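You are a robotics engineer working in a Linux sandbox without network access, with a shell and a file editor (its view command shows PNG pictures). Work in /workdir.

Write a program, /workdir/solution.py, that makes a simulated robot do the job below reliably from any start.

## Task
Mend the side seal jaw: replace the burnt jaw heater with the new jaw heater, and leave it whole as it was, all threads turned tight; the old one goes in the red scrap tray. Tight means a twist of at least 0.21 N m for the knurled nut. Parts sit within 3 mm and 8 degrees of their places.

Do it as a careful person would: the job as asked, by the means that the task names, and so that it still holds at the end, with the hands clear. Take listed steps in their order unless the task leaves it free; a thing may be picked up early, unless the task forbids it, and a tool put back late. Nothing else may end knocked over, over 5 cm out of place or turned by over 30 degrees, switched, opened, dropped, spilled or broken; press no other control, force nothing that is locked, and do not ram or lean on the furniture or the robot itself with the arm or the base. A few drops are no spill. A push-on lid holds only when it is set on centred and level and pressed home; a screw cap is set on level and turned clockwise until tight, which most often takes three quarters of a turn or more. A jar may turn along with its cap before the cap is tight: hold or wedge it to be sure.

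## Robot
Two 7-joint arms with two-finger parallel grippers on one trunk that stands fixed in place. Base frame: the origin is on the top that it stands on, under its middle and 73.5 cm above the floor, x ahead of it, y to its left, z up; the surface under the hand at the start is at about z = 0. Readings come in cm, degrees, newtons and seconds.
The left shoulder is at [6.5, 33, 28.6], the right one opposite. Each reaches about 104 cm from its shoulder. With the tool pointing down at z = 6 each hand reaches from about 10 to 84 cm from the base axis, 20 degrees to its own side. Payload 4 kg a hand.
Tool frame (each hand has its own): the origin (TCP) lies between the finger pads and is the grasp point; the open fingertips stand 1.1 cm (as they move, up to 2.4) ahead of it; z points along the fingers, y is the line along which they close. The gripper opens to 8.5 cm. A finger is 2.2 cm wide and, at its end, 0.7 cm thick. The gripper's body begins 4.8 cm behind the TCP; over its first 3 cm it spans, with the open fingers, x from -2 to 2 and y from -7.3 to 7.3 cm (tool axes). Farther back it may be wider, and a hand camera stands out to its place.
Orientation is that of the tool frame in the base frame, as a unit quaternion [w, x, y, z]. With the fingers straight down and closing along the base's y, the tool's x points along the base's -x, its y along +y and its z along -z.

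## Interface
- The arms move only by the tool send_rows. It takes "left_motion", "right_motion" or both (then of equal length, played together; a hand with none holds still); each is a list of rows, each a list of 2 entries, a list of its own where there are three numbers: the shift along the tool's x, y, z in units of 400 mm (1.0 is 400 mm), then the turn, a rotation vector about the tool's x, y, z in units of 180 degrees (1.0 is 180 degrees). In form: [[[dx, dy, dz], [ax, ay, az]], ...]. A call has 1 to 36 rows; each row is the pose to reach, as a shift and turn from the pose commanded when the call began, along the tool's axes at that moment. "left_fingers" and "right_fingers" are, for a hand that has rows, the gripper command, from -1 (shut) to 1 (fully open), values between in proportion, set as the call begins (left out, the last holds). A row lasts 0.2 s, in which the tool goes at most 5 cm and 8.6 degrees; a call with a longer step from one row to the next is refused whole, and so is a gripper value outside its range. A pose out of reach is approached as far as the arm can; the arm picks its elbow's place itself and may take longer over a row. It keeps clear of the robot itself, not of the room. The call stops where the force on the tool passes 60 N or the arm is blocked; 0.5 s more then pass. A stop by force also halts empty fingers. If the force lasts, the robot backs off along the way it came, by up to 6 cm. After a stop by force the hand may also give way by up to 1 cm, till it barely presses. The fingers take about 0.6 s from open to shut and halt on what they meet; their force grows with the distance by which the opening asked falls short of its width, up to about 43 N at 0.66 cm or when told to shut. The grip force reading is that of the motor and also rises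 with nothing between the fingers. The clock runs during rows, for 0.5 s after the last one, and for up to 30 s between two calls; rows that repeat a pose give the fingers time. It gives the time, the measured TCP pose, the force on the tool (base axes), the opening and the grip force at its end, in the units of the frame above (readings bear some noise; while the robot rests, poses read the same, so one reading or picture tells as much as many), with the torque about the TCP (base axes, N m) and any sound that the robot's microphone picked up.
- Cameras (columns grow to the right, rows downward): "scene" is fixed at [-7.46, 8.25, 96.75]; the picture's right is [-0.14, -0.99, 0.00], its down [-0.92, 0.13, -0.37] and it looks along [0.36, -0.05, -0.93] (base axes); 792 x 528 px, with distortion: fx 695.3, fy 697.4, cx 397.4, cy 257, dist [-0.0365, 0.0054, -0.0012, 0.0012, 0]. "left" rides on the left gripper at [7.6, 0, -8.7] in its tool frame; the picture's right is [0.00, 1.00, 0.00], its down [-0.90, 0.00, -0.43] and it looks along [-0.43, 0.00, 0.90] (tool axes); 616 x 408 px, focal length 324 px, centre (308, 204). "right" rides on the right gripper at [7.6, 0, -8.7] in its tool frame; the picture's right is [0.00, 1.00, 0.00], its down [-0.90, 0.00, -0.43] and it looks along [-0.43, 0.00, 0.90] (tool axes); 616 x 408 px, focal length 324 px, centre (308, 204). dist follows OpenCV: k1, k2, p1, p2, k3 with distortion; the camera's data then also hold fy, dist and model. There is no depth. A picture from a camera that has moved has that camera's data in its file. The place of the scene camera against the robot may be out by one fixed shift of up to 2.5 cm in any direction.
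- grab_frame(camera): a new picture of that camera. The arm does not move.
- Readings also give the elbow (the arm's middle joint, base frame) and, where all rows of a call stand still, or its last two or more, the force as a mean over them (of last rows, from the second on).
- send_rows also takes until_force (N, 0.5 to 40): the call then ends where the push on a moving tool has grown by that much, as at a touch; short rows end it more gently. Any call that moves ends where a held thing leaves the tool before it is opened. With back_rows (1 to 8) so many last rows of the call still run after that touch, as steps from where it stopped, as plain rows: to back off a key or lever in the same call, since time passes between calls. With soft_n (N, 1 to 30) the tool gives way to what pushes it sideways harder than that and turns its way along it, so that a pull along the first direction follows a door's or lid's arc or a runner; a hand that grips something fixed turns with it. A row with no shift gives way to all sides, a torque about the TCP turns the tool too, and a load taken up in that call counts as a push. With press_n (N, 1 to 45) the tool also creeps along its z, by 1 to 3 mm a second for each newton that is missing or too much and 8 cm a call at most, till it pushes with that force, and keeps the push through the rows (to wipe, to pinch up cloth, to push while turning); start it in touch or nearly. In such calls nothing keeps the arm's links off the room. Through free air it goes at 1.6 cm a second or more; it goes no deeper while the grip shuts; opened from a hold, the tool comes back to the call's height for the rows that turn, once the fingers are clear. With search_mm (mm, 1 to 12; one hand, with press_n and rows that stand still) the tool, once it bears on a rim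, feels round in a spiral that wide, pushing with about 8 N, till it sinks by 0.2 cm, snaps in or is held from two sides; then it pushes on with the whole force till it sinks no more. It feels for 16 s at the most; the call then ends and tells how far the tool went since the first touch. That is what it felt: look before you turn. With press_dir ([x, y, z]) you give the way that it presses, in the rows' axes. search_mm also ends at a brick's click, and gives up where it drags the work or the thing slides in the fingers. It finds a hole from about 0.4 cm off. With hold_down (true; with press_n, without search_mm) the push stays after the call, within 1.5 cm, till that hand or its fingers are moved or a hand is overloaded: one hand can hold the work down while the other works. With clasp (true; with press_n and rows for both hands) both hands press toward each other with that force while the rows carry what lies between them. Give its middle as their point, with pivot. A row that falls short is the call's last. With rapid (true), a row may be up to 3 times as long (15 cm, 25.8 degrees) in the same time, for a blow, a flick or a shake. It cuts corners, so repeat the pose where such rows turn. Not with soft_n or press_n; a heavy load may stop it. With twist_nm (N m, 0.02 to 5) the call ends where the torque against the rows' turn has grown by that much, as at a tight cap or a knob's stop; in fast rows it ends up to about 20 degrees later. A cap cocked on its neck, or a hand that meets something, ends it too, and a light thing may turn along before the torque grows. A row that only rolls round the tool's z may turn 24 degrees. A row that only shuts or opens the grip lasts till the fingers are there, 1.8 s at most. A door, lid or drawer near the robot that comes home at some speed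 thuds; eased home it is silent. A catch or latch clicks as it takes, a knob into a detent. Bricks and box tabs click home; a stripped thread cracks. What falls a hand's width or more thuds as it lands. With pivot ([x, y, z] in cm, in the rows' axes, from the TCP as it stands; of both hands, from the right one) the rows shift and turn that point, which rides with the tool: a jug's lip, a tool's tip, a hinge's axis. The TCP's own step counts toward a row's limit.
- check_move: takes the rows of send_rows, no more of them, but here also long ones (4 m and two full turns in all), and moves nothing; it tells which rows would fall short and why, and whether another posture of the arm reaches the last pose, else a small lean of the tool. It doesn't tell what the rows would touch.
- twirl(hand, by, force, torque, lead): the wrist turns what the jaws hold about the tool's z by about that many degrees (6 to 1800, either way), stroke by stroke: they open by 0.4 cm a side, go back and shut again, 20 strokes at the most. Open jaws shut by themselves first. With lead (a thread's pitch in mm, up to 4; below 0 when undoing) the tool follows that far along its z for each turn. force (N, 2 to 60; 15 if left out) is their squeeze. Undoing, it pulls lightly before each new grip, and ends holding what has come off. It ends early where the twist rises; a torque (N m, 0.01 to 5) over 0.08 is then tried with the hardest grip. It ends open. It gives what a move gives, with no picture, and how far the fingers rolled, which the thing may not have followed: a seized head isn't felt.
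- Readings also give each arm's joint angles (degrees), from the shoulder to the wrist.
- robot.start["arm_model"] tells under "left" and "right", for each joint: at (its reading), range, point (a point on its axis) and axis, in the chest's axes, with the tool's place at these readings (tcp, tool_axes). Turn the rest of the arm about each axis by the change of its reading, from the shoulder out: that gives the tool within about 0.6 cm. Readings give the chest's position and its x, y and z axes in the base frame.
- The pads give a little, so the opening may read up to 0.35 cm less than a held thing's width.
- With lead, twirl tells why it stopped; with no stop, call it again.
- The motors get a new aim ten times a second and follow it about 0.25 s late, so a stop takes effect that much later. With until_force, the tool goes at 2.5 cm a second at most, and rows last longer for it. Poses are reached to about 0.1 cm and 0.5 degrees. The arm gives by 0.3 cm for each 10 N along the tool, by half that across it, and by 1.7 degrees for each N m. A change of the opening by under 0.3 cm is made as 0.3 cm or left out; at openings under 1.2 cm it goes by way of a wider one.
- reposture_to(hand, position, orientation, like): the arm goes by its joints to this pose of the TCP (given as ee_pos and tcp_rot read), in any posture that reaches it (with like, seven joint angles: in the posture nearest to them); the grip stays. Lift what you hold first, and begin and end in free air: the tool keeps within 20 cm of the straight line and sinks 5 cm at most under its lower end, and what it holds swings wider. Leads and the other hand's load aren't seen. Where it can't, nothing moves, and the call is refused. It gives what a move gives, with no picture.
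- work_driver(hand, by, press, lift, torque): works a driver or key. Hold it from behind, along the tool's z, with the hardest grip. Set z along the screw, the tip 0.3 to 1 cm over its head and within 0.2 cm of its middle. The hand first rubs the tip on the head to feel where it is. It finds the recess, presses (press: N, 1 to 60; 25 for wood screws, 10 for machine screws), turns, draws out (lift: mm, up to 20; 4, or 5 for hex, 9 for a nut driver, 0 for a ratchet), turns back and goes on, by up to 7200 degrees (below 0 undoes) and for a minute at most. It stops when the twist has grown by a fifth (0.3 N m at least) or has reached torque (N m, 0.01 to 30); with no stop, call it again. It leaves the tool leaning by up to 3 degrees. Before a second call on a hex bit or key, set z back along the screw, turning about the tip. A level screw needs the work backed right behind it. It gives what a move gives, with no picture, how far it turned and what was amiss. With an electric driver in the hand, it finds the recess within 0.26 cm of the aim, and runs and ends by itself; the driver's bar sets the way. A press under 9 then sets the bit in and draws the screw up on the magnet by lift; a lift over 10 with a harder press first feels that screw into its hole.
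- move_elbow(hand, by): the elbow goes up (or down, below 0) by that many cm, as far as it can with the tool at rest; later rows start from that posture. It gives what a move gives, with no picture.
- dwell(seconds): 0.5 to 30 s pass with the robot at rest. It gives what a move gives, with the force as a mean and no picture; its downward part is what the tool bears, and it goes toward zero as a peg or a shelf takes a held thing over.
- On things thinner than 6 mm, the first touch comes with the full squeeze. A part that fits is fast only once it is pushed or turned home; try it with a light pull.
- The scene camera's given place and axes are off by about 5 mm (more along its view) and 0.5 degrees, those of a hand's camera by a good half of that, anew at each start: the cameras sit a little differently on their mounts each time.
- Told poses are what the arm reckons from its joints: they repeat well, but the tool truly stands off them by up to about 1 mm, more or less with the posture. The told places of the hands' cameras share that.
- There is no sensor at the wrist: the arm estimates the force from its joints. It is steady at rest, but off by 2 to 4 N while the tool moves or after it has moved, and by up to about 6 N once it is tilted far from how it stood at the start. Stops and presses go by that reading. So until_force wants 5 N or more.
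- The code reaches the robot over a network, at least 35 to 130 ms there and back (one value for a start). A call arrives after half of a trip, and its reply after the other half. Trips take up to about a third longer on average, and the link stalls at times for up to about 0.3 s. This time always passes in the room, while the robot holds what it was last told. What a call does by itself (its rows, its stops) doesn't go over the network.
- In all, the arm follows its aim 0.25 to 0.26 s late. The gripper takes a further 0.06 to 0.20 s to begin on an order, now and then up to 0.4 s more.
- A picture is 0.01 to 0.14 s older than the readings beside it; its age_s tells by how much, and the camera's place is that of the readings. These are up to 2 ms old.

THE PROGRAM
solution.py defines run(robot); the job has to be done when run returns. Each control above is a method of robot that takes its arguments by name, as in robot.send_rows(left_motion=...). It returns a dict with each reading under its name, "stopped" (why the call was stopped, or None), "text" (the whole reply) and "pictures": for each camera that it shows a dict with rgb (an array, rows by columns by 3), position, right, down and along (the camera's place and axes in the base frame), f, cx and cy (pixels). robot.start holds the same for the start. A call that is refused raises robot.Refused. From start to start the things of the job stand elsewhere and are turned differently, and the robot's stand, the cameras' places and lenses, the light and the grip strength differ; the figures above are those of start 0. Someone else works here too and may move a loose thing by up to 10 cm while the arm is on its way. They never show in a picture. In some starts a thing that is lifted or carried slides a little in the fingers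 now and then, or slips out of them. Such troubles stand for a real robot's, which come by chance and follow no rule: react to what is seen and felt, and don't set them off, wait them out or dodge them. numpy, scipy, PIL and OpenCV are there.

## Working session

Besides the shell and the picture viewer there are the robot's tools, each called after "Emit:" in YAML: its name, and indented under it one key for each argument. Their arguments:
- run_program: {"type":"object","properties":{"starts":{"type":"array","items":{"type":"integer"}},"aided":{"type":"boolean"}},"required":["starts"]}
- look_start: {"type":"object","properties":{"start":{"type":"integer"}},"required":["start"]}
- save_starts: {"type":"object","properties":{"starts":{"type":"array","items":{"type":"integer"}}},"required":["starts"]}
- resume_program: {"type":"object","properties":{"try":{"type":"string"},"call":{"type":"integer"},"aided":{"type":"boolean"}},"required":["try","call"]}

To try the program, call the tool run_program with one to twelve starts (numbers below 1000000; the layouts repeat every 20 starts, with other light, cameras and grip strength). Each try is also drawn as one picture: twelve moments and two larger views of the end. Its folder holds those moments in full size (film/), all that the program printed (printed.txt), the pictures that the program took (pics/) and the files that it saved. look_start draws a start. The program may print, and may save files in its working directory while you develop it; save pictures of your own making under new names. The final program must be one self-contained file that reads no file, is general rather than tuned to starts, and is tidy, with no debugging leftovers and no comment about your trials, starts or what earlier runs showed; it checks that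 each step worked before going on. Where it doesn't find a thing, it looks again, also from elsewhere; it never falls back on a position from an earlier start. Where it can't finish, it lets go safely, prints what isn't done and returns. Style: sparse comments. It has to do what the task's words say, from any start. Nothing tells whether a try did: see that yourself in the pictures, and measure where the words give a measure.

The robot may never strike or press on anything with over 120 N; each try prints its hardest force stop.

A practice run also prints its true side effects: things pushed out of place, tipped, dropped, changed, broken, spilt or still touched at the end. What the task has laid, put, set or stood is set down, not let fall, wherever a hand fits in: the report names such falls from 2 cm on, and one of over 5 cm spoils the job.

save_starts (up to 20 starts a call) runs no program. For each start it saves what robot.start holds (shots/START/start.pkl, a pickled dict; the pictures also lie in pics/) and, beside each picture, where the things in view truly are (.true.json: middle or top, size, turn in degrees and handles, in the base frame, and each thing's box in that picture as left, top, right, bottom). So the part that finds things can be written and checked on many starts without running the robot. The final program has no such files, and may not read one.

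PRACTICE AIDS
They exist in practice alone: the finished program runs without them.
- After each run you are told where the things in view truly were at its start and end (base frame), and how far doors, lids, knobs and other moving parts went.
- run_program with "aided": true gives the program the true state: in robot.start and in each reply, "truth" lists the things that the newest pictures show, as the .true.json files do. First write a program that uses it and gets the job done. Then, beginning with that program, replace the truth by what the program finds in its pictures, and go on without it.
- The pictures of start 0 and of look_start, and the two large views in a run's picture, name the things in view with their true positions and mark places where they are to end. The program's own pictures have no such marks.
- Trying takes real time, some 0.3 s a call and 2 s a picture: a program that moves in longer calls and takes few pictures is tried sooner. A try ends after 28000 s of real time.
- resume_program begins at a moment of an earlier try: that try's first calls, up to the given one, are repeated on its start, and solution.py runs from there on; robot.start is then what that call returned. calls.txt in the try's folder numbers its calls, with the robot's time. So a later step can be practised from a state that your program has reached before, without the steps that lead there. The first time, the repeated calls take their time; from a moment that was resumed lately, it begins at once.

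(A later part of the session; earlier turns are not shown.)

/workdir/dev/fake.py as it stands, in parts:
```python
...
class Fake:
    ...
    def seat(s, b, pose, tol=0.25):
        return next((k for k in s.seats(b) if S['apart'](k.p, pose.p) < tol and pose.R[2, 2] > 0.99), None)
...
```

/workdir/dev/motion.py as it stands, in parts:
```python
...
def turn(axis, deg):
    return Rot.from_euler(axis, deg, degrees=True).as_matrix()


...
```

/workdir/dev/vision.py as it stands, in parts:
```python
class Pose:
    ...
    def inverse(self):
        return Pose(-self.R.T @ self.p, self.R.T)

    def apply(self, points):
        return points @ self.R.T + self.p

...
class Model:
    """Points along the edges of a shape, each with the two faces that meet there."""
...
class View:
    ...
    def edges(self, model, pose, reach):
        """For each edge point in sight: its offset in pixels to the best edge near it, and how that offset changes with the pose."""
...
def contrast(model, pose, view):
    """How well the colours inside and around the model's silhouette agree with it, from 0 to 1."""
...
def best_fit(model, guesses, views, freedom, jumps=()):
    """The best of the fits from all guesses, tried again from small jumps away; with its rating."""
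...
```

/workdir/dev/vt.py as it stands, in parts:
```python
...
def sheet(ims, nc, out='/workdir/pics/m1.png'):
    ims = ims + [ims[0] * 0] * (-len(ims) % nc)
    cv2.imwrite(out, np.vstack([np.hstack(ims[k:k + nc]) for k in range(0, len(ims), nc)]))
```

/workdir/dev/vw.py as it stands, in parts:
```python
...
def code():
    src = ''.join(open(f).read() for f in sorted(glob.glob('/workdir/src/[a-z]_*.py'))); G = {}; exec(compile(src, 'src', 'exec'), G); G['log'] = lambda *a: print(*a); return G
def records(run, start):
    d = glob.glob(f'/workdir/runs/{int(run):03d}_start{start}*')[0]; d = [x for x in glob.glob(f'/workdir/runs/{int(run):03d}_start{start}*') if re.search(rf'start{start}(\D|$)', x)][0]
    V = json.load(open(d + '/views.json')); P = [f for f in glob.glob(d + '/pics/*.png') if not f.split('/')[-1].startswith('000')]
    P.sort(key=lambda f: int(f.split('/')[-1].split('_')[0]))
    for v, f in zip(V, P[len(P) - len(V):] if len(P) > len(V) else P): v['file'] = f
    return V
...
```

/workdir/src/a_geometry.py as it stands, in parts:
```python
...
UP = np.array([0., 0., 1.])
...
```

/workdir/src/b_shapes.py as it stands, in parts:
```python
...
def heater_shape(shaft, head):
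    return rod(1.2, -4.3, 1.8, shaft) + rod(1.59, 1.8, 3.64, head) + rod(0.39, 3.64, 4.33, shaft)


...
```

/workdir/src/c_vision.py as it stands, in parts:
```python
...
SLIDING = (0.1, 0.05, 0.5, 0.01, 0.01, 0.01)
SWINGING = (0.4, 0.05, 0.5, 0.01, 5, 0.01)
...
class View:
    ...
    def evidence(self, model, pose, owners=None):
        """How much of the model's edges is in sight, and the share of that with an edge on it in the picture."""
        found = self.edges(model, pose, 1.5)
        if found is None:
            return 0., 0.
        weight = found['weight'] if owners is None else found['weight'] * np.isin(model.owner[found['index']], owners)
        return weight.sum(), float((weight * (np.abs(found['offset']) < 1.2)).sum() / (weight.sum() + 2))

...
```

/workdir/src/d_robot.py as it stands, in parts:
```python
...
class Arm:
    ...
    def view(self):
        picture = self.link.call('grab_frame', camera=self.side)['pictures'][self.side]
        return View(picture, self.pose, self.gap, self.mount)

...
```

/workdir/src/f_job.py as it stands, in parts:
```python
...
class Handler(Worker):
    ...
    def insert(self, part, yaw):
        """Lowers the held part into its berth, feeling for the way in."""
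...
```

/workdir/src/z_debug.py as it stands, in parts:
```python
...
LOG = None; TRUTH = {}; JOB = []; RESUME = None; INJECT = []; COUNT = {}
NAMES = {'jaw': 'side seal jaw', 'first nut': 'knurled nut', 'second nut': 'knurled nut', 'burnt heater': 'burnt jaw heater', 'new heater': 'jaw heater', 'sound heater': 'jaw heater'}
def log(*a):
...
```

```bash
cd /workdir && sed -n '/STEP fit the second/,$p' runs/025_start215/log.txt | cut -c1-190 | grep -v "^  File\|^    \|grab_frame" | head -70; grep -n "  177 \|  182 \|  208 " runs/025_start216/log.txt | sed 's/.*view/view/'
```

```text
STEP fit the second nut call 291 t 663.1
  292 t666.2 send_rows l n11 [17.06, -2.36, 9.62] yp[-207.0, 0.0] g5.49 F[1.8, 0.1, 0.3] J[99, 30, 37, 119, -28, 40, -17]   
sight second nut [16.16, 0.53, 0.81] u [0.0, 0.0, -1.0] score 0.75 sup 0.77 err [0.06, -0.07, 0.01] tilt 180
  294 t667.9 send_rows l n5 [16.68, -1.07, 11.54] yp[-236.0, 22.0] g4.87 F[1.3, -1.2, -0.9] J[86, 38, 28, 100, -20, 70, 6]   
  295 t670.8 send_rows l n8 [16.39, -0.15, 26.48] yp[-253.0, 35.0] g4.87 F[0.4, -0.9, 0.2] J[87, 35, 25, 79, -8, 104, 12]   
  296 t673.8 send_rows l n11 [16.41, -0.36, 6.33] yp[-253.0, 35.0] g4.87 F[0.7, -0.8, 0.3] J[86, 52, 22, 90, -14, 77, 14]   
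  297 t675.9 send_rows l n8 [16.36, -0.3, 2.69] yp[-252.0, 35.0] g4.87 F[1.4, -1.3, 1.2] J[86, 55, 22, 90, -15, 73, 15] until_force   
shows second nut 0.72 second nut [16.09, 0.5, 0.81] u [0.0, -0.0, -1.0] score 0.64 sup 0.72 err [-0.01, -0.1, 0.01] tilt 180
  299 t677.3 send_rows l n1 [16.36, -0.31, 2.71] yp[-252.0, 35.0] g2.79 F[1.3, -1.4, 1.3] J[86, 55, 22, 90, -15, 73, 15]   
  300 t683.6 send_rows l n19 [16.28, -0.23, 25.22] yp[-252.0, 35.0] g2.79 F[1.2, -0.7, -2.2] J[87, 35, 25, 80, -8, 102, 12]   
  301 t685.1 send_rows l n5 [16.14, -4.46, 24.8] yp[81.0, 8.0] g2.79 F[1.5, -0.1, -0.5] J[91, 20, 19, 95, -2, 73, 27]   
  302 t686.7 send_rows l n5 [16.02, -8.53, 24.72] yp[54.0, -18.0] g2.79 F[0.4, 0.7, -2.4] J[71, 13, 7, 106, -22, 54, 74]   
  303 t688.1 send_rows l n9 [15.89, -9.71, 17.3] yp[47.0, -26.0] g0.0 F[0.6, -0.4, -0.1] J[57, 23, -3, 113, -36, 43, 100] stopped in row 4 (left hand): the held thing left the tool; the comm
OOPS the second nut slipped out of the fingers call 303
<run_path>.Failed: the second nut slipped out of the fingers

  304 t689.6 send_rows l n5 [15.28, -10.38, 22.11] yp[14.0, -7.0] g8.49 F[1.6, 0.8, -2.7] J[71, 23, -2, 95, -7, 63, 96]   
  305 t690.8 send_rows l n3 [15.06, -10.6, 24.01] yp[2.0, -0.0] g8.49 F[1.1, 0.2, -1.1] J[75, 22, -4, 92, 2, 66, 99]   
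  307 t694.5 send_rows l n15 [15.01, -10.64, 23.97] yp[-258.0, 0.0] g8.49 F[-0.9, 0.1, -1.4] J[90, 22, 17, 92, -7, 67, 7]   
  309 t698.2 send_rows l n15 [15.01, -10.56, 23.98] yp[-159.0, -0.0] g8.49 F[0.9, -0.2, -0.2] J[106, 25, 41, 93, -17, 68, -83]   
  311 t701.8 send_rows l n9 [33.42, 0.08, 26.03] yp[-130.0, -0.0] g8.49 F[0.2, 0.5, -1.2] J[86, 24, 51, 94, -19, 72, -81]   
  313 t705.5 send_rows l n15 [33.31, 0.06, 26.1] yp[-230.0, 0.0] g8.49 F[1.9, -0.9, -1.7] J[69, 19, 26, 93, -9, 70, 9]   
  314 t706.2 send_rows l n1 [33.43, 0.07, 25.94] yp[-230.0, 0.0] g8.49 F[1.2, -0.5, -0.8] J[69, 20, 26, 93, -9, 69, 10]   
  316 t709.9 send_rows l n15 [33.33, 0.04, 25.99] yp[30.0, -0.0] g8.49 F[-0.2, -0.2, -0.8] J[55, 19, 8, 93, -3, 68, 103]   
  318 t714.3 send_rows l n11 [30.5, -27.03, 26.04] yp[12.0, 0.0] g8.49 F[-0.4, 0.7, 0.0] J[68, 53, 2, 31, -1, 96, 101]   
  320 t718.0 send_rows l n15 [30.36, -26.93, 25.93] yp[-248.0, 0.0] g8.49 F[0.1, -0.2, -0.9] J[72, 53, 18, 33, -14, 96, 5]   
  321 t718.8 send_rows l n1 [30.5, -27.02, 25.98] yp[-248.0, 0.0] g8.49 F[0.1, 0.0, 0.1] J[72, 53, 18, 32, -14, 96, 5]   
  323 t722.4 send_rows l n15 [30.44, -26.96, 25.99] yp[-148.0, 0.0] g8.49 F[0.6, 0.1, -0.8] J[76, 53, 33, 34, -26, 97, -91]   
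  325 t731.0 send_rows l n31 [31.82, 54.84, 36.12] yp[-140.0, 0.0] g8.49 F[0.4, -0.8, -0.5] J[67, -20, 86, 94, 20, 87, -22]   
  326 t731.7 send_rows l n1 [32.02, 54.89, 36.1] yp[-140.0, -0.0] g8.49 F[-0.5, 0.9, 0.3] J[67, -20, 86, 94, 20, 87, -22]   
  327 t736.5 send_rows r n21 [33.34, 0.11, 29.05] yp[-130.0, 0.0] g8.53 F[-1.1, -0.4, -0.5] J[35, 19, -21, 88, 7, 74, -6]   
sight jaw [33.16, 0.17, 0.0] u [-0.0, 0.0, 1.0] score 0.89 sup 0.87 err [-0.24, 0.07, 0.0] tilt 0 dyaw -0.1
  329 t739.5 send_rows r n11 [33.21, 0.11, 20.98] yp[-199.0, -0.0] g8.53 F[0.2, 2.8, 0.4] J[46, 22, -6, 98, 3, 60, -72]   
  331 t742.4 send_rows r n11 [33.21, 0.23, 21.01] yp[-129.0, -0.0] g8.53 F[-1.9, 0.9, -0.5] J[35, 24, -22, 98, 10, 60, -10]   
  333 t745.2 send_rows r n11 [33.08, 0.14, 21.06] yp[-59.0, -0.0] g8.53 F[-2.1, -0.1, -0.1] J[24, 27, -39, 97, 18, 63, 53]   
calibrate jaw [33.37, 0.14, 0.0] u [-0.0, 0.0, 1.0] score 0.82 sup 0.78 err [-0.03, 0.04, 0.0] tilt 0 dyaw -0.2
  335 t749.8 send_rows r n17 [44.11, -15.29, 35.99] yp[-55.0, 0.0] g8.53 F[-1.4, 0.3, -2.1] J[-2, 19, -39, 78, 12, 87, 89]   
  337 t753.4 send_rows r n15 [44.06, -15.16, 35.98] yp[-155.0, 0.0] g8.53 F[-0.2, 1.2, 0.4] J[11, 16, -20, 79, 6, 86, -6]   
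  339 t757.1 send_rows r n15 [44.02, -15.28, 36.01] yp[-255.0, -0.0] g8.53 F[0.1, 1.4, -1.6] J[22, 15, -4, 80, 1, 86, -101]   
  341 t760.0 send_rows r n5 [45.01, -22.79, 30.15] yp[-265.0, 0.0] g8.53 F[-4.5, 0.4, -0.8] J[15, 14, 1, 91, 0, 75, -99]   
  342 t761.1 send_rows r n3 [45.09, -22.78, 25.94] yp[-265.0, -0.0] g8.53 F[-1.0, 0.6, -1.2] J[15, 16, 1, 97, 0, 67, -100]   
  344 t762.2 send_rows r n2 [45.03, -22.8, 30.2] yp[-265.0, -0.0] g8.53 F[-2.6, 1.0, -0.2] J[16, 14, 1, 92, 0, 74, -100]   
  345 t766.0 send_rows r n16 [45.05, -22.81, 25.86] yp[-165.0, 0.0] g8.53 F[-0.7, -0.4, -1.8] J[3, 17, -15, 97, 4, 67, -4]   
  346 t766.7 send_rows r n1 [45.05, -22.79, 26.01] yp[-165.0, -0.0] g8.53 F[-1.0, -0.7, -2.3] J[3, 16, -15, 97, 5, 67, -5]   
  348 t770.4 send_rows r n15 [45.06, -22.83, 30.16] yp[-65.0, -0.0] g8.53 F[-1.4, -0.2, -1.0] J[-12, 17, -35, 90, 10, 76, 90]   
  349 t771.5 send_rows r n3 [45.01, -22.73, 25.99] yp[-66.0, -0.0] g8.53 F[-1.2, 1.3, 1.2] J[-11, 19, -34, 96, 11, 68, 88]   
candidate second nut [52.26, -23.93, 1.35] u [1.0, -0.06, -0.0] score 0.37 sup 0.41 err [14.36, -25.03, -12.35] tilt 0 BIG
  351 t773.8 send_rows r n2 [44.99, -22.74, 30.15] yp[-66.0, -0.0] g8.53 F[-0.1, 0.7, -0.9] J[-12, 17, -35, 91, 10, 75, 90]   
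  352 t775.0 send_rows r n3 [42.44, -25.89, 26.3] yp[-69.0, -0.0] g8.53 F[-1.8, 1.6, 0.9] J[-16, 14, -33, 101, 8, 67, 92]   
  353 t777.0 send_rows r n7 [42.48, -25.83, 13.37] yp[-69.0, 0.0] g8.53 F[-1.4, 0.8, 0.1] J[-11, 25, -29, 115, 17, 44, 83]   
  355 t779.0 send_rows r n6 [42.5, -25.81, 26.47] yp[-69.0, 0.0] g8.53 F[-2.3, 0.8, -0.8] J[-16, 14, -33, 101, 8, 67, 91]   
  356 t782.6 send_rows r n15 [46.42, -25.04, 21.51] yp[-169.0, 0.0] g8.53 F[-0.9, 1.6, -0.9] J[2, 20, -12, 100, 5, 60, -5]   
  357 t783.3 send_rows r n1 [46.4, -25.14, 21.17] yp[-169.0, -0.0] g8.53 F[-0.9, 1.4, 1.0] J[2, 20, -12, 101, 5, 59, -5]   
  359 t784.2 send_rows r n1 [46.33, -25.13, 21.53] yp[-169.0, -0.0] g8.53 F[-1.5, 1.8, -0.6] J[2, 20, -12, 101, 5, 60, -5]   
  360 t787.6 send_rows r n14 [42.49, -25.81, 26.45] yp[-269.0, 0.0] g8.53 F[0.5, 1.1, -2.4] J[15, 11, 5, 102, -1, 67, -99]   
  361 t789.6 send_rows r n7 [42.47, -25.89, 13.37] yp[-269.0, 0.0] g8.53 F[-1.6, 1.5, -0.9] J[12, 22, 2, 115, -1, 42, -99]   
examine second nut [52.91, -24.66, 1.35] u [0.03, -1.0, -0.0] score 0.32 sup 0.34 err [15.01, -25.76, -12.35] tilt 0 BIG
leaning second nut [53.17, -24.44, 0.26] u [-0.01, -0.95, -0.32] score 0.39 sup 0.51 err [15.27, -25.54, -13.44] tilt 0 BIG
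seen 37 True second nut [52.91, -24.66, 1.35] u [0.03, -1.0, -0.0] score 0.32  err [15.01, -25.76, -12.35] tilt 0 BIG
  363 t795.8 send_rows r n5 [42.45, -25.89, 24.21] yp[-269.0, -0.0] g8.53 F[-0.1, 1.9, -1.6] J[13, 12, 3, 105, -1, 62, -99]   
  364 t800.7 send_rows r n22 [31.97, -54.87, 35.87] yp[-220.0, 0.0] g8.53 F[-2.3, 3.5, -0.6] J[-22, 3, 20, 94, -1, 83, 2]   
  365 t801.5 send_rows r n1 [32.05, -54.85, 35.95] yp[-220.0, 0.0] g8.53 F[-2.6, 2.7, -1.2] J[-22, 4, 20, 93, -1, 84, 2]   
  366 t808.3 send_rows l n31 [44.18, 15.24, 35.99] yp[55.0, 0.0] g8.49 F[1.6, 0.9, -0.6] J[156, -41, 84, 81, 42, 100, 61]   
  368 t809.5 send_rows l n2 [44.14, 15.22, 38.03] yp[55.0, 0.0] g8.49 F[0.7, 0.1, -2.5] J[156, -40, 84, 78, 41, 103, 62]   
  369 t816.1 reposture_to l n [44.19, 15.18, 39.99] yp[-205.0, 0.0] g8.49 F[-0.1, 0.2, -0.1] J[25, 15, 0, 72, 0, 93, 0]   
  370 t817.2 send_rows l n3 [44.05, 15.29, 36.09] yp[-205.0, -0.0] g8.49 F[-0.4, 0.3, 0.9] J[24, 14, 0, 80, 0, 86, 0]   
  372 t820.9 send_rows l n15 [44.0, 15.21, 35.92] yp[-105.0, 0.0] g8.49 F[1.2, -0.1, -0.4] J[35, 14, 14, 80, -4, 86, -96]   
candidate second nut [55.74, 15.19, 1.35] u [-0.99, 0.14, -0.0] score 0.38 sup 0.30 err [17.84, 14.09, -12.35] tilt 0 BIG
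  374 t823.6 send_rows l n5 [46.29, 18.6, 26.43] yp[-100.0, 0.0] g8.49 F[1.0, -1.5, -0.6] J[31, 19, 16, 92, -5, 70, -94]   
  375 t825.5 send_rows l n7 [46.37, 18.56, 13.35] yp[-99.0, -0.0] g8.49 F[1.5, -1.0, 0.5] J[30, 28, 14, 105, -8, 48, -92]   
view 31
view 32
view 40
```

View /workdir/runs/025_start215/film.png

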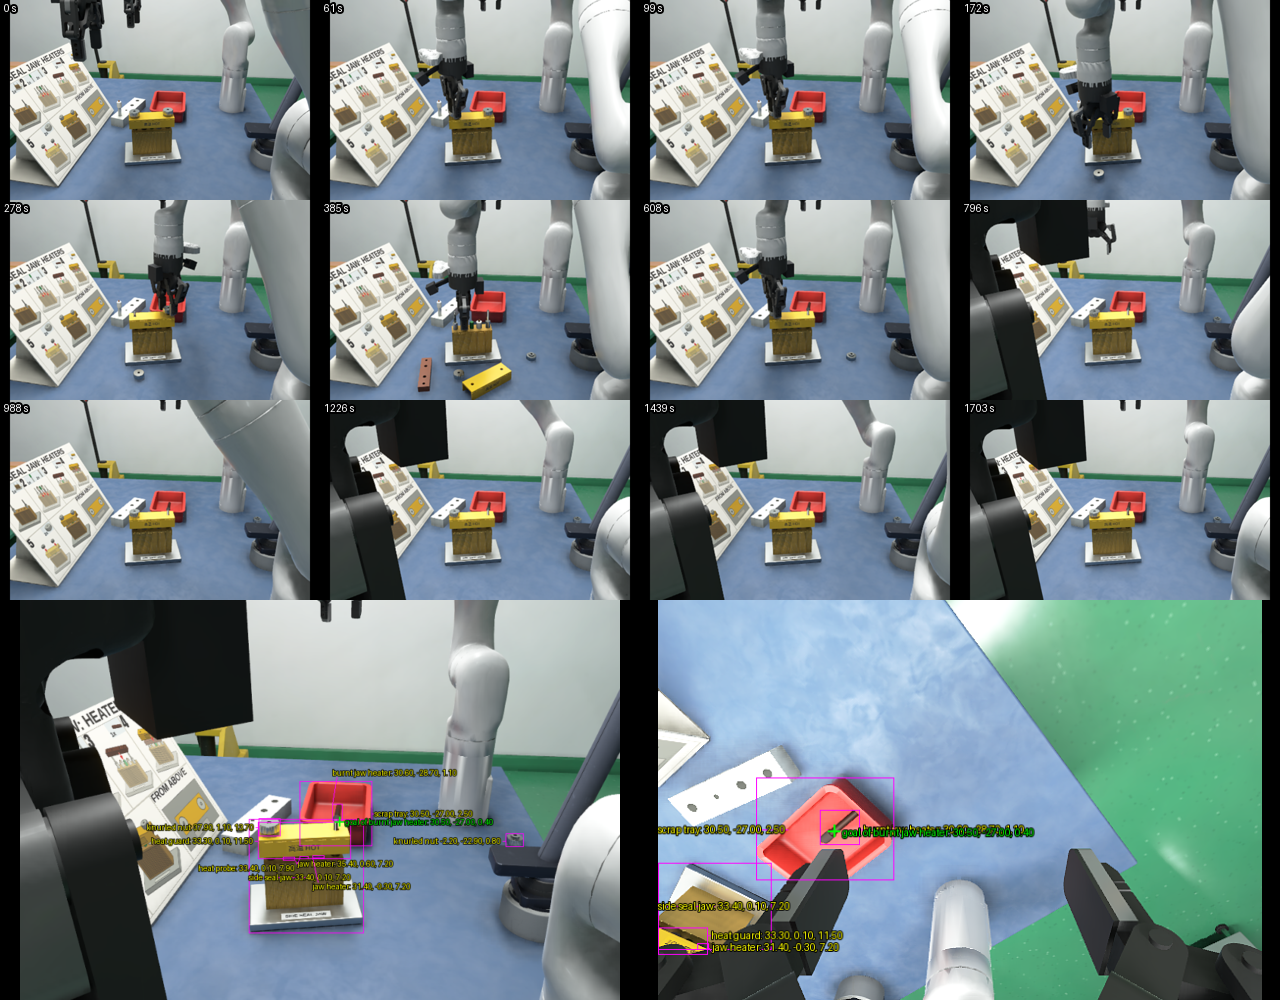

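```bash
cd /workdir && cat dev/vw.py; grep -n "  306 \|  308 \|  310 \|  293 " runs/025_start215/log.txt | sed 's/.*view/view/'; V=$(grep "  306 \|  308 \|  310 \|  293 " runs/025_start215/log.txt | sed 's/.*view //' | tr '\n' ',' | sed 's/,$//'); python3 dev/vw.py 025 215 $V 1 2; cp /tmp/m.png /tmp/m1.png; cat dev/dl.py | head -40
```

```text
"""vw.py run start view,view,... [scale] [ncols] -> /tmp/m.png ; also a library"""
import sys, json, glob, re, runpy
import numpy as np, cv2
def code():
    src = ''.join(open(f).read() for f in sorted(glob.glob('/workdir/src/[a-z]_*.py'))); G = {}; exec(compile(src, 'src', 'exec'), G); G['log'] = lambda *a: print(*a); return G
def records(run, start):
    d = glob.glob(f'/workdir/runs/{int(run):03d}_start{start}*')[0]; d = [x for x in glob.glob(f'/workdir/runs/{int(run):03d}_start{start}*') if re.search(rf'start{start}(\D|$)', x)][0]
    V = json.load(open(d + '/views.json')); P = [f for f in glob.glob(d + '/pics/*.png') if not f.split('/')[-1].startswith('000')]
    P.sort(key=lambda f: int(f.split('/')[-1].split('_')[0]))
    for v, f in zip(V, P[len(P) - len(V):] if len(P) > len(V) else P): v['file'] = f
    return V
def view(G, r):
    pic = dict(r, rgb=cv2.imread(r['file'])[..., ::-1]); v = G['View'](pic, G['Pose'](r['p'], r['R']), r['gap'], G['Pose'](*r['mount'])); v.raw = pic['rgb'].copy(); v.tool = G['Pose'](r['p'], r['R']); return v
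def draw(v, model, pose, col=(255, 0, 255)):
    e = v.edges(model, pose, 1.5)
    if e:
        for (x, y), o in zip(e['uv'], e['offset']): cv2.circle(v.raw, (int(round(x)), int(round(y))), 1, (0, 255, 0) if abs(o) < 1.2 else col, -1)
def sheet(ims, scale=0.8, nc=3, out='/tmp/m.png'):
    ims = [cv2.resize(np.ascontiguousarray(i), None, fx=scale, fy=scale, interpolation=cv2.INTER_AREA if scale < 1 else cv2.INTER_CUBIC) for i in ims]; ims += [ims[0] * 0] * (-len(ims) % nc)
    cv2.imwrite(out, np.vstack([np.hstack(ims[k:k + nc]) for k in range(0, len(ims), nc)])[..., ::-1])
if __name__ == '__main__':
    R = records(*sys.argv[1:3]); ks = [int(k) for k in sys.argv[3].split(',')]
    sheet([cv2.putText(cv2.imread(R[k]['file'])[..., ::-1].copy(), str(k), (5, 25), 0, 0.9, (255, 255, 0), 2) for k in ks], float(sys.argv[4]) if len(sys.argv) > 4 else 0.8, int(sys.argv[5]) if len(sys.argv) > 5 else min(3, len(ks)))
view 55
view 57
view 58
view 59
import sys, json, glob, re, numpy as np, zlib, pickle
sys.path.insert(0, '/workdir/dev'); import vw
def drops(run):
    for d in sorted(glob.glob(f'/workdir/runs/{run:03d}_start*'), key=lambda d: int(d.split('start')[1])):
        try: D = json.load(open(d + '/drops.json'))
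        except OSError: continue
        st = int(d.split('start')[1]); R = vw.records(run, st)
        for k, r in enumerate(D):
            r.update(start=st, k=k, R=R, state=pickle.loads(zlib.decompress(open(f'{d}/drop_{k}.pkl', 'rb').read()))); yield r
if __name__ == '__main__':
    out = []
    for r in drops(int(sys.argv[1])):
        p, R = map(np.array, r['state']['things']['jaw']['seat']); t = r['truth']; l = np.array(r['last'][0])
        out.append(f"{r['part'].split()[-1][:6]:6} {r['start']:2}.{r['k']} from {np.round(R.T @ (l - p), 0).astype(int).tolist()!s:15}" + (f" to {np.round(R.T @ (t['centre'] - p), 1).tolist()!s:20} tilt {t['tilt']:3} went {np.linalg.norm((t['centre'] - l)[:2]):.0f}" if t else ' LOST') + (' toured' if r['more'] else ''))
    print('\n'.join(sorted(out, key=lambda s: s[:6])))
```

View /tmp/m1.png

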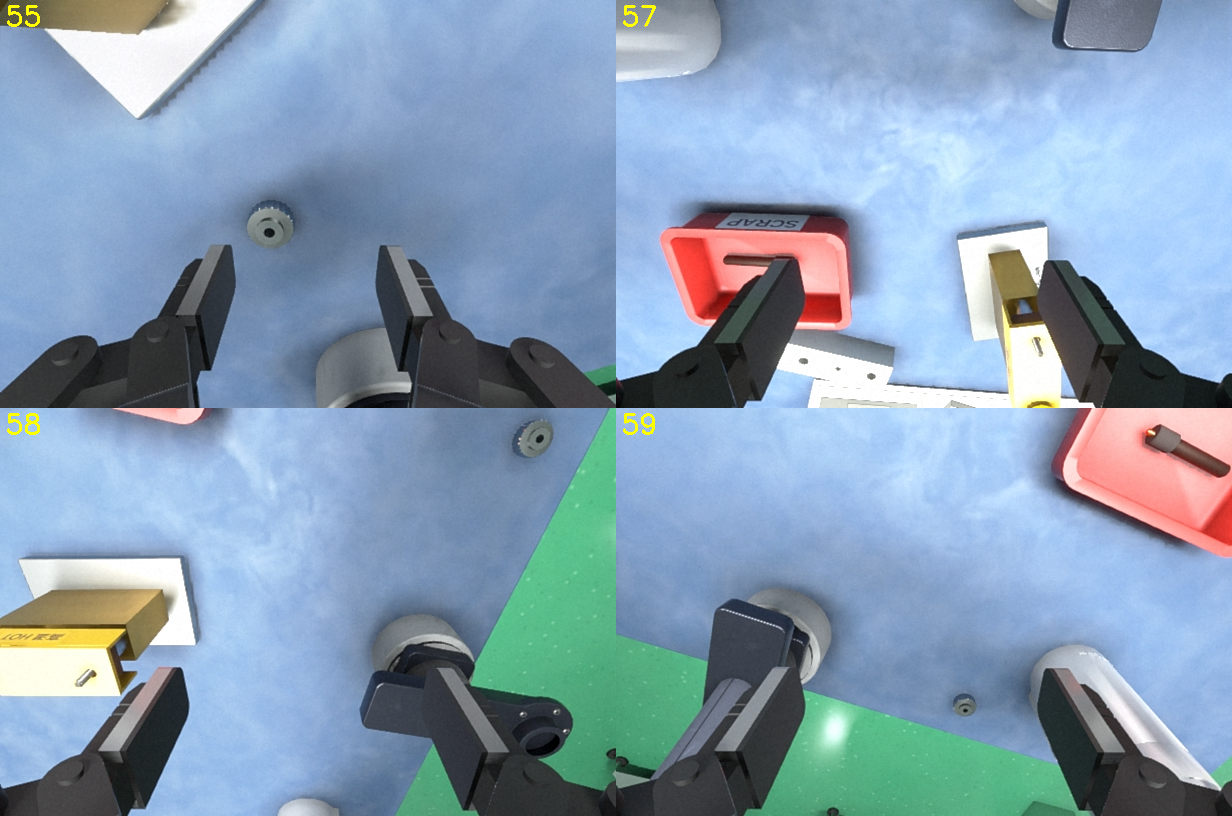

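```bash
cd /workdir && cat > dev/t33.py <<'EOF'
import sys; sys.path.insert(0,'dev'); import vw, numpy as np, cv2
G=vw.code(); globals().update({k:G[k] for k in 'Pose Model turn best_fit heater_shape SLIDING SWINGING UP rating'.split()})
R=vw.records(25,216); model=Model(heater_shape('steel','white')); ims=[]
for k in (31,40):
    v=vw.view(G,R[k]); tool=v.tool; seat=Pose([0,0,4.4],turn('x',180)); raw=v.raw.copy()
    slid=[Pose(seat.p+z*UP,seat.R) for z in (0,-0.4,0.4,0.8,1.2)]
    a=best_fit(model,[tool*g for g in slid],[v],SLIDING,axes=tool.R)
    b=best_fit(model,[tool*Pose(R=turn('y',a))*g for a in (0,7,-7,15,-15) for g in slid[::2]],[v],SWINGING,axes=tool.R)
    ims.append(raw[140:300,228:388])
    for p,s in (a,b):
        g=tool.inverse()*p; print(k,np.round(g.p,2),np.round(g.R[:,2],2),round(s,2),v.evidence(model,p),v.contrast(model,p)); v.raw=raw.copy()
        e=v.edges(model,p,1.5)
        for (x,y),o in zip(e['uv'],e['offset']): v.raw[int(round(y)),int(round(x))]=(0,255,0) if abs(o)<1.2 else (255,0,255)
        ims.append(v.raw[140:300,228:388])
    print([np.round(tool.inverse().apply(np.array(t['centre'])),2) for t in R[k]['truth'] if t['name']=='jaw heater'])
vw.sheet(ims,3,3)
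EOF
python3 dev/t33.py; grep -h "^hold" runs/025_*/log.txt runs/015_*/log.txt runs/014_*/log.txt | grep -v "tilt [0-2]\b" | cut -c1-140 | head -40;  grep -h "^hold new" runs/025_*/log.txt runs/015_*/log.txt runs/019_*/log.txt| awk '$6+0>14' | cut -c1-140 | head -50
```

```text
31 [-0.04  0.05  4.51] [ 0.  0. -1.] 0.42 (np.float64(55.54485482450625), 0.5288963410668692) 0.2147440142212787
31 [-0.04  0.06  4.47] [ 0.02  0.   -1.  ] 0.49 (np.float64(55.25483645225803), 0.6439650645264658) 0.190260414232095
[array([-0.13,  0.18,  4.47]), array([-4.27,  0.05, 12.58])]
40 [-0.01 -0.    4.36] [-0. -0. -1.] 0.39 (np.float64(54.98442597681526), 0.4935158083707737) 0.1923404001930047
40 [-0.55  0.02  4.74] [ 0.05  0.   -1.  ] 0.42 (np.float64(55.28463481286243), 0.5152930152995089) 0.23811800459843613
[array([-0.21,  0.1 ,  4.23]), array([-4.920e+00, -1.000e-02,  1.285e+01])]
hold new heater [24.44, -4.2, 3.56] u [0.95, 0.31, -0.0] score 0.55 sup 0.49 err [0.04, 0.0, -0.24] tilt 88
hold new heater [24.79, 21.0, 12.7] u [-0.0, 0.0, 1.0] score 0.54 sup 0.71 err [-0.01, 0.1, -0.5] tilt 7 BIG
hold new heater [24.94, 21.42, 11.55] u [-0.01, 0.0, 1.0] score 0.38 sup 0.50 err [-0.06, 0.12, -0.45] tilt 7 BIG
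hold new heater [24.87, 21.06, 15.44] u [-0.0, -0.0, 1.0] score 0.37 sup 0.53 err [-0.03, 0.06, -0.46] tilt 7 BIG
hold new heater [24.83, 21.11, 12.8] u [-0.0, -0.0, 1.0] score 0.49 sup 0.66 err [-0.07, 0.21, -0.4] tilt 7 BIG
hold new heater [24.93, 21.63, 12.54] u [-0.0, -0.01, 1.0] score 0.31 sup 0.45 err [0.03, 0.33, -0.56] tilt 14 BIG
hold new heater [24.63, 20.56, 15.14] u [0.05, 0.13, 0.99] score 0.45 sup 0.67 err [-0.07, -0.14, -0.66] tilt 15 BIG
hold new heater [24.81, 21.13, 12.3] u [0.0, -0.01, 1.0] score 0.43 sup 0.61 err [-0.09, -0.07, -0.8] tilt 6 BIG
hold new heater [24.8, 20.9, 10.15] u [0.01, -0.03, 1.0] score 0.39 sup 0.51 err [-0.1, -0.1, -0.65] tilt 3 BIG
hold new heater [24.92, 21.39, 15.89] u [0.03, 0.07, 1.0] score 0.44 sup 0.65 err [-0.08, 0.09, -0.01] tilt 4
hold first nut [22.14, 6.29, 15.32] u [0.0, 0.0, 1.0] score 0.59 sup 0.88 err [0.14, -0.01, 0.12] tilt 3
hold second nut [18.14, -13.08, 4.35] u [0.98, 0.21, -0.0] score 0.67 sup 0.78 err [0.04, 0.02, 0.05] tilt 91
hold new heater [41.09, 10.24, 16.15] u [0.1, 0.2, 0.97] score 0.45 sup 0.61 err [-0.01, 0.04, -0.15] tilt 13
hold new heater [51.1, -6.55, 9.49] u [0.0, -0.0, 1.0] score 0.24 sup 0.29 err [-0.8, 0.85, -0.91] tilt 14 BIG
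hold new heater [51.98, -7.47, 7.37] u [-0.18, 0.2, 0.96] score 0.34 sup 0.51 err [0.08, -0.07, -0.23] tilt 14
hold new heater [41.39, 10.87, 15.72] u [0.05, 0.1, 0.99] score 0.54 sup 0.68 err [-0.01, -0.13, 0.12] tilt 9
hold new heater [42.4, 12.4, 14.53] u [-0.15, -0.3, 0.94] score 0.23 sup 0.27 err [0.3, 0.4, -3.87] tilt 21 BIG
hold new heater [42.7, 11.43, 11.59] u [-0.03, -0.01, 1.0] score 0.15 sup 0.26 err [-0.2, -0.67, -5.21] tilt 22 BIG
hold new heater [41.92, 10.85, 15.39] u [-0.02, 0.0, 1.0] score 0.16 sup 0.25 err [-0.48, -1.25, -3.01] tilt 24 BIG
hold new heater [42.37, 10.89, 12.95] u [-0.03, -0.01, 1.0] score 0.11 sup 0.21 err [-0.43, -1.11, -3.85] tilt 25 BIG
hold new heater [50.0, -5.38, 9.33] u [0.22, -0.24, 0.95] score 0.16 sup 0.25 err [-0.2, 0.22, -4.07] tilt 23 BIG
hold new heater [50.13, -6.04, 9.59] u [0.0, -0.01, 1.0] score 0.07 sup 0.16 err [0.83, -0.84, -3.91] tilt 24 BIG
hold new heater [50.07, -6.18, 9.63] u [-0.0, 0.0, 1.0] score 0.07 sup 0.16 err [0.87, -0.88, -3.87] tilt 23 BIG
hold new heater [50.16, -6.26, 10.25] u [0.0, 0.0, 1.0] score 0.07 sup 0.16 err [0.96, -0.96, -3.25] tilt 23 BIG
hold new heater [33.18, 6.24, 16.04] u [-0.1, 0.14, 0.98] score 0.50 sup 0.59 err [-0.02, 0.04, -0.06] tilt 11
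hold new heater [33.13, 6.5, 15.74] u [-0.11, 0.15, 0.98] score 0.50 sup 0.59 err [-0.07, 0.1, -0.26] tilt 10
hold new heater [41.77, 11.28, 15.05] u [0.0, -0.01, 1.0] score 0.53 sup 0.67 err [-0.03, -0.02, -0.05] tilt 0
hold new heater [32.52, 7.16, 15.14] u [0.0, 0.0, 1.0] score 0.47 sup 0.60 err [0.02, 0.06, -0.16] tilt 1
hold new heater [20.34, 20.75, 15.47] u [0.0, -0.0, 1.0] score 0.50 sup 0.63 err [0.14, -0.05, 0.07] tilt 1
hold new heater [24.85, 30.85, 15.26] u [0.01, 0.0, 1.0] score 0.42 sup 0.57 err [-0.05, 0.05, -0.04] tilt 0
hold new heater [35.59, 0.64, 15.32] u [0.01, -0.0, 1.0] score 0.45 sup 0.63 err [0.09, -0.06, 0.02] tilt 1
hold new heater [24.82, 21.1, 14.84] u [-0.05, -0.11, 0.99] score 0.45 sup 0.65 err [-0.08, 0.2, -0.46] tilt 0 BIG
hold new heater [24.87, 21.06, 15.44] u [-0.0, -0.0, 1.0] score 0.37 sup 0.53 err [-0.03, 0.06, -0.46] tilt 7 BIG
hold new heater [24.63, 20.56, 15.14] u [0.05, 0.13, 0.99] score 0.45 sup 0.67 err [-0.07, -0.14, -0.66] tilt 15 BIG
hold new heater [24.92, 21.39, 15.89] u [0.03, 0.07, 1.0] score 0.44 sup 0.65 err [-0.08, 0.09, -0.01] tilt 4
hold new heater [23.93, 4.58, 15.3] u [0.0, 0.0, 1.0] score 0.46 sup 0.61 err [-0.07, -0.02, -0.1] tilt 0
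hold new heater [32.6, 7.13, 15.11] u [-0.0, -0.0, 1.0] score 0.46 sup 0.58 err [-0.0, 0.03, -0.09] tilt 0
hold new heater [20.57, 20.8, 15.34] u [-0.0, -0.0, 1.0] score 0.44 sup 0.56 err [0.17, -0.0, 0.04] tilt 0
hold new heater [32.43, 7.13, 15.25] u [0.0, -0.0, 1.0] score 0.42 sup 0.54 err [-0.07, 0.03, -0.05] tilt 0
hold new heater [27.87, 16.32, 15.26] u [0.01, 0.0, 1.0] score 0.37 sup 0.48 
hold new heater [30.22, 2.59, 15.07] u [0.0, -0.0, 1.0] score 0.42 sup 0.61 err [0.02, -0.01, -0.13] tilt 1
hold new heater [27.98, 14.72, 15.14] u [-0.0, -0.0, 1.0] score 0.47 sup 0.62 err [-0.02, 0.02, -0.06] tilt 1
hold new heater [42.72, 6.01, 15.13] u [0.0, -0.0, 1.0] score 0.45 sup 0.55 err [0.02, 0.01, -0.17] tilt 0
hold new heater [24.93, 30.89, 15.53] u [-0.01, -0.01, 1.0] score 0.53 sup 0.67 err [-0.07, 0.09, 0.13] tilt 0
hold new heater [30.76, 32.26, 15.3] u [0.0, -0.0, 1.0] score 0.47 sup 0.70 err [0.06, -0.04, 0.0] tilt 1
hold new heater [35.49, 0.77, 15.27] u [-0.0, -0.0, 1.0] score 0.42 sup 0.66 
hold new heater [24.87, 20.97, 15.17] u [0.0, 0.0, 1.0] score 0.39 sup 0.55 err [-0.03, -0.03, -0.13] tilt 0
hold new heater [34.44, 13.24, 15.1] u [0.0, -0.0, 1.0] score 0.45 sup 0.61 err [0.04, 0.04, -0.1] tilt 0
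hold new heater [29.0, 31.42, 15.27] u [0.0, 0.0, 1.0] score 0.47 sup 0.62 err [-0.0, 0.02, -0.03] tilt 0
hold new heater [32.57, 33.27, 15.26] u [-0.0, -0.0, 1.0] score 0.49 sup 0.68 err [-0.03, 0.07, -0.04] tilt 0
hold new heater [12.72, 5.55, 15.08] u [0.0, 0.01, 1.0] score 0.46 sup 0.58 err [0.02, 0.15, -0.22] tilt 1
```

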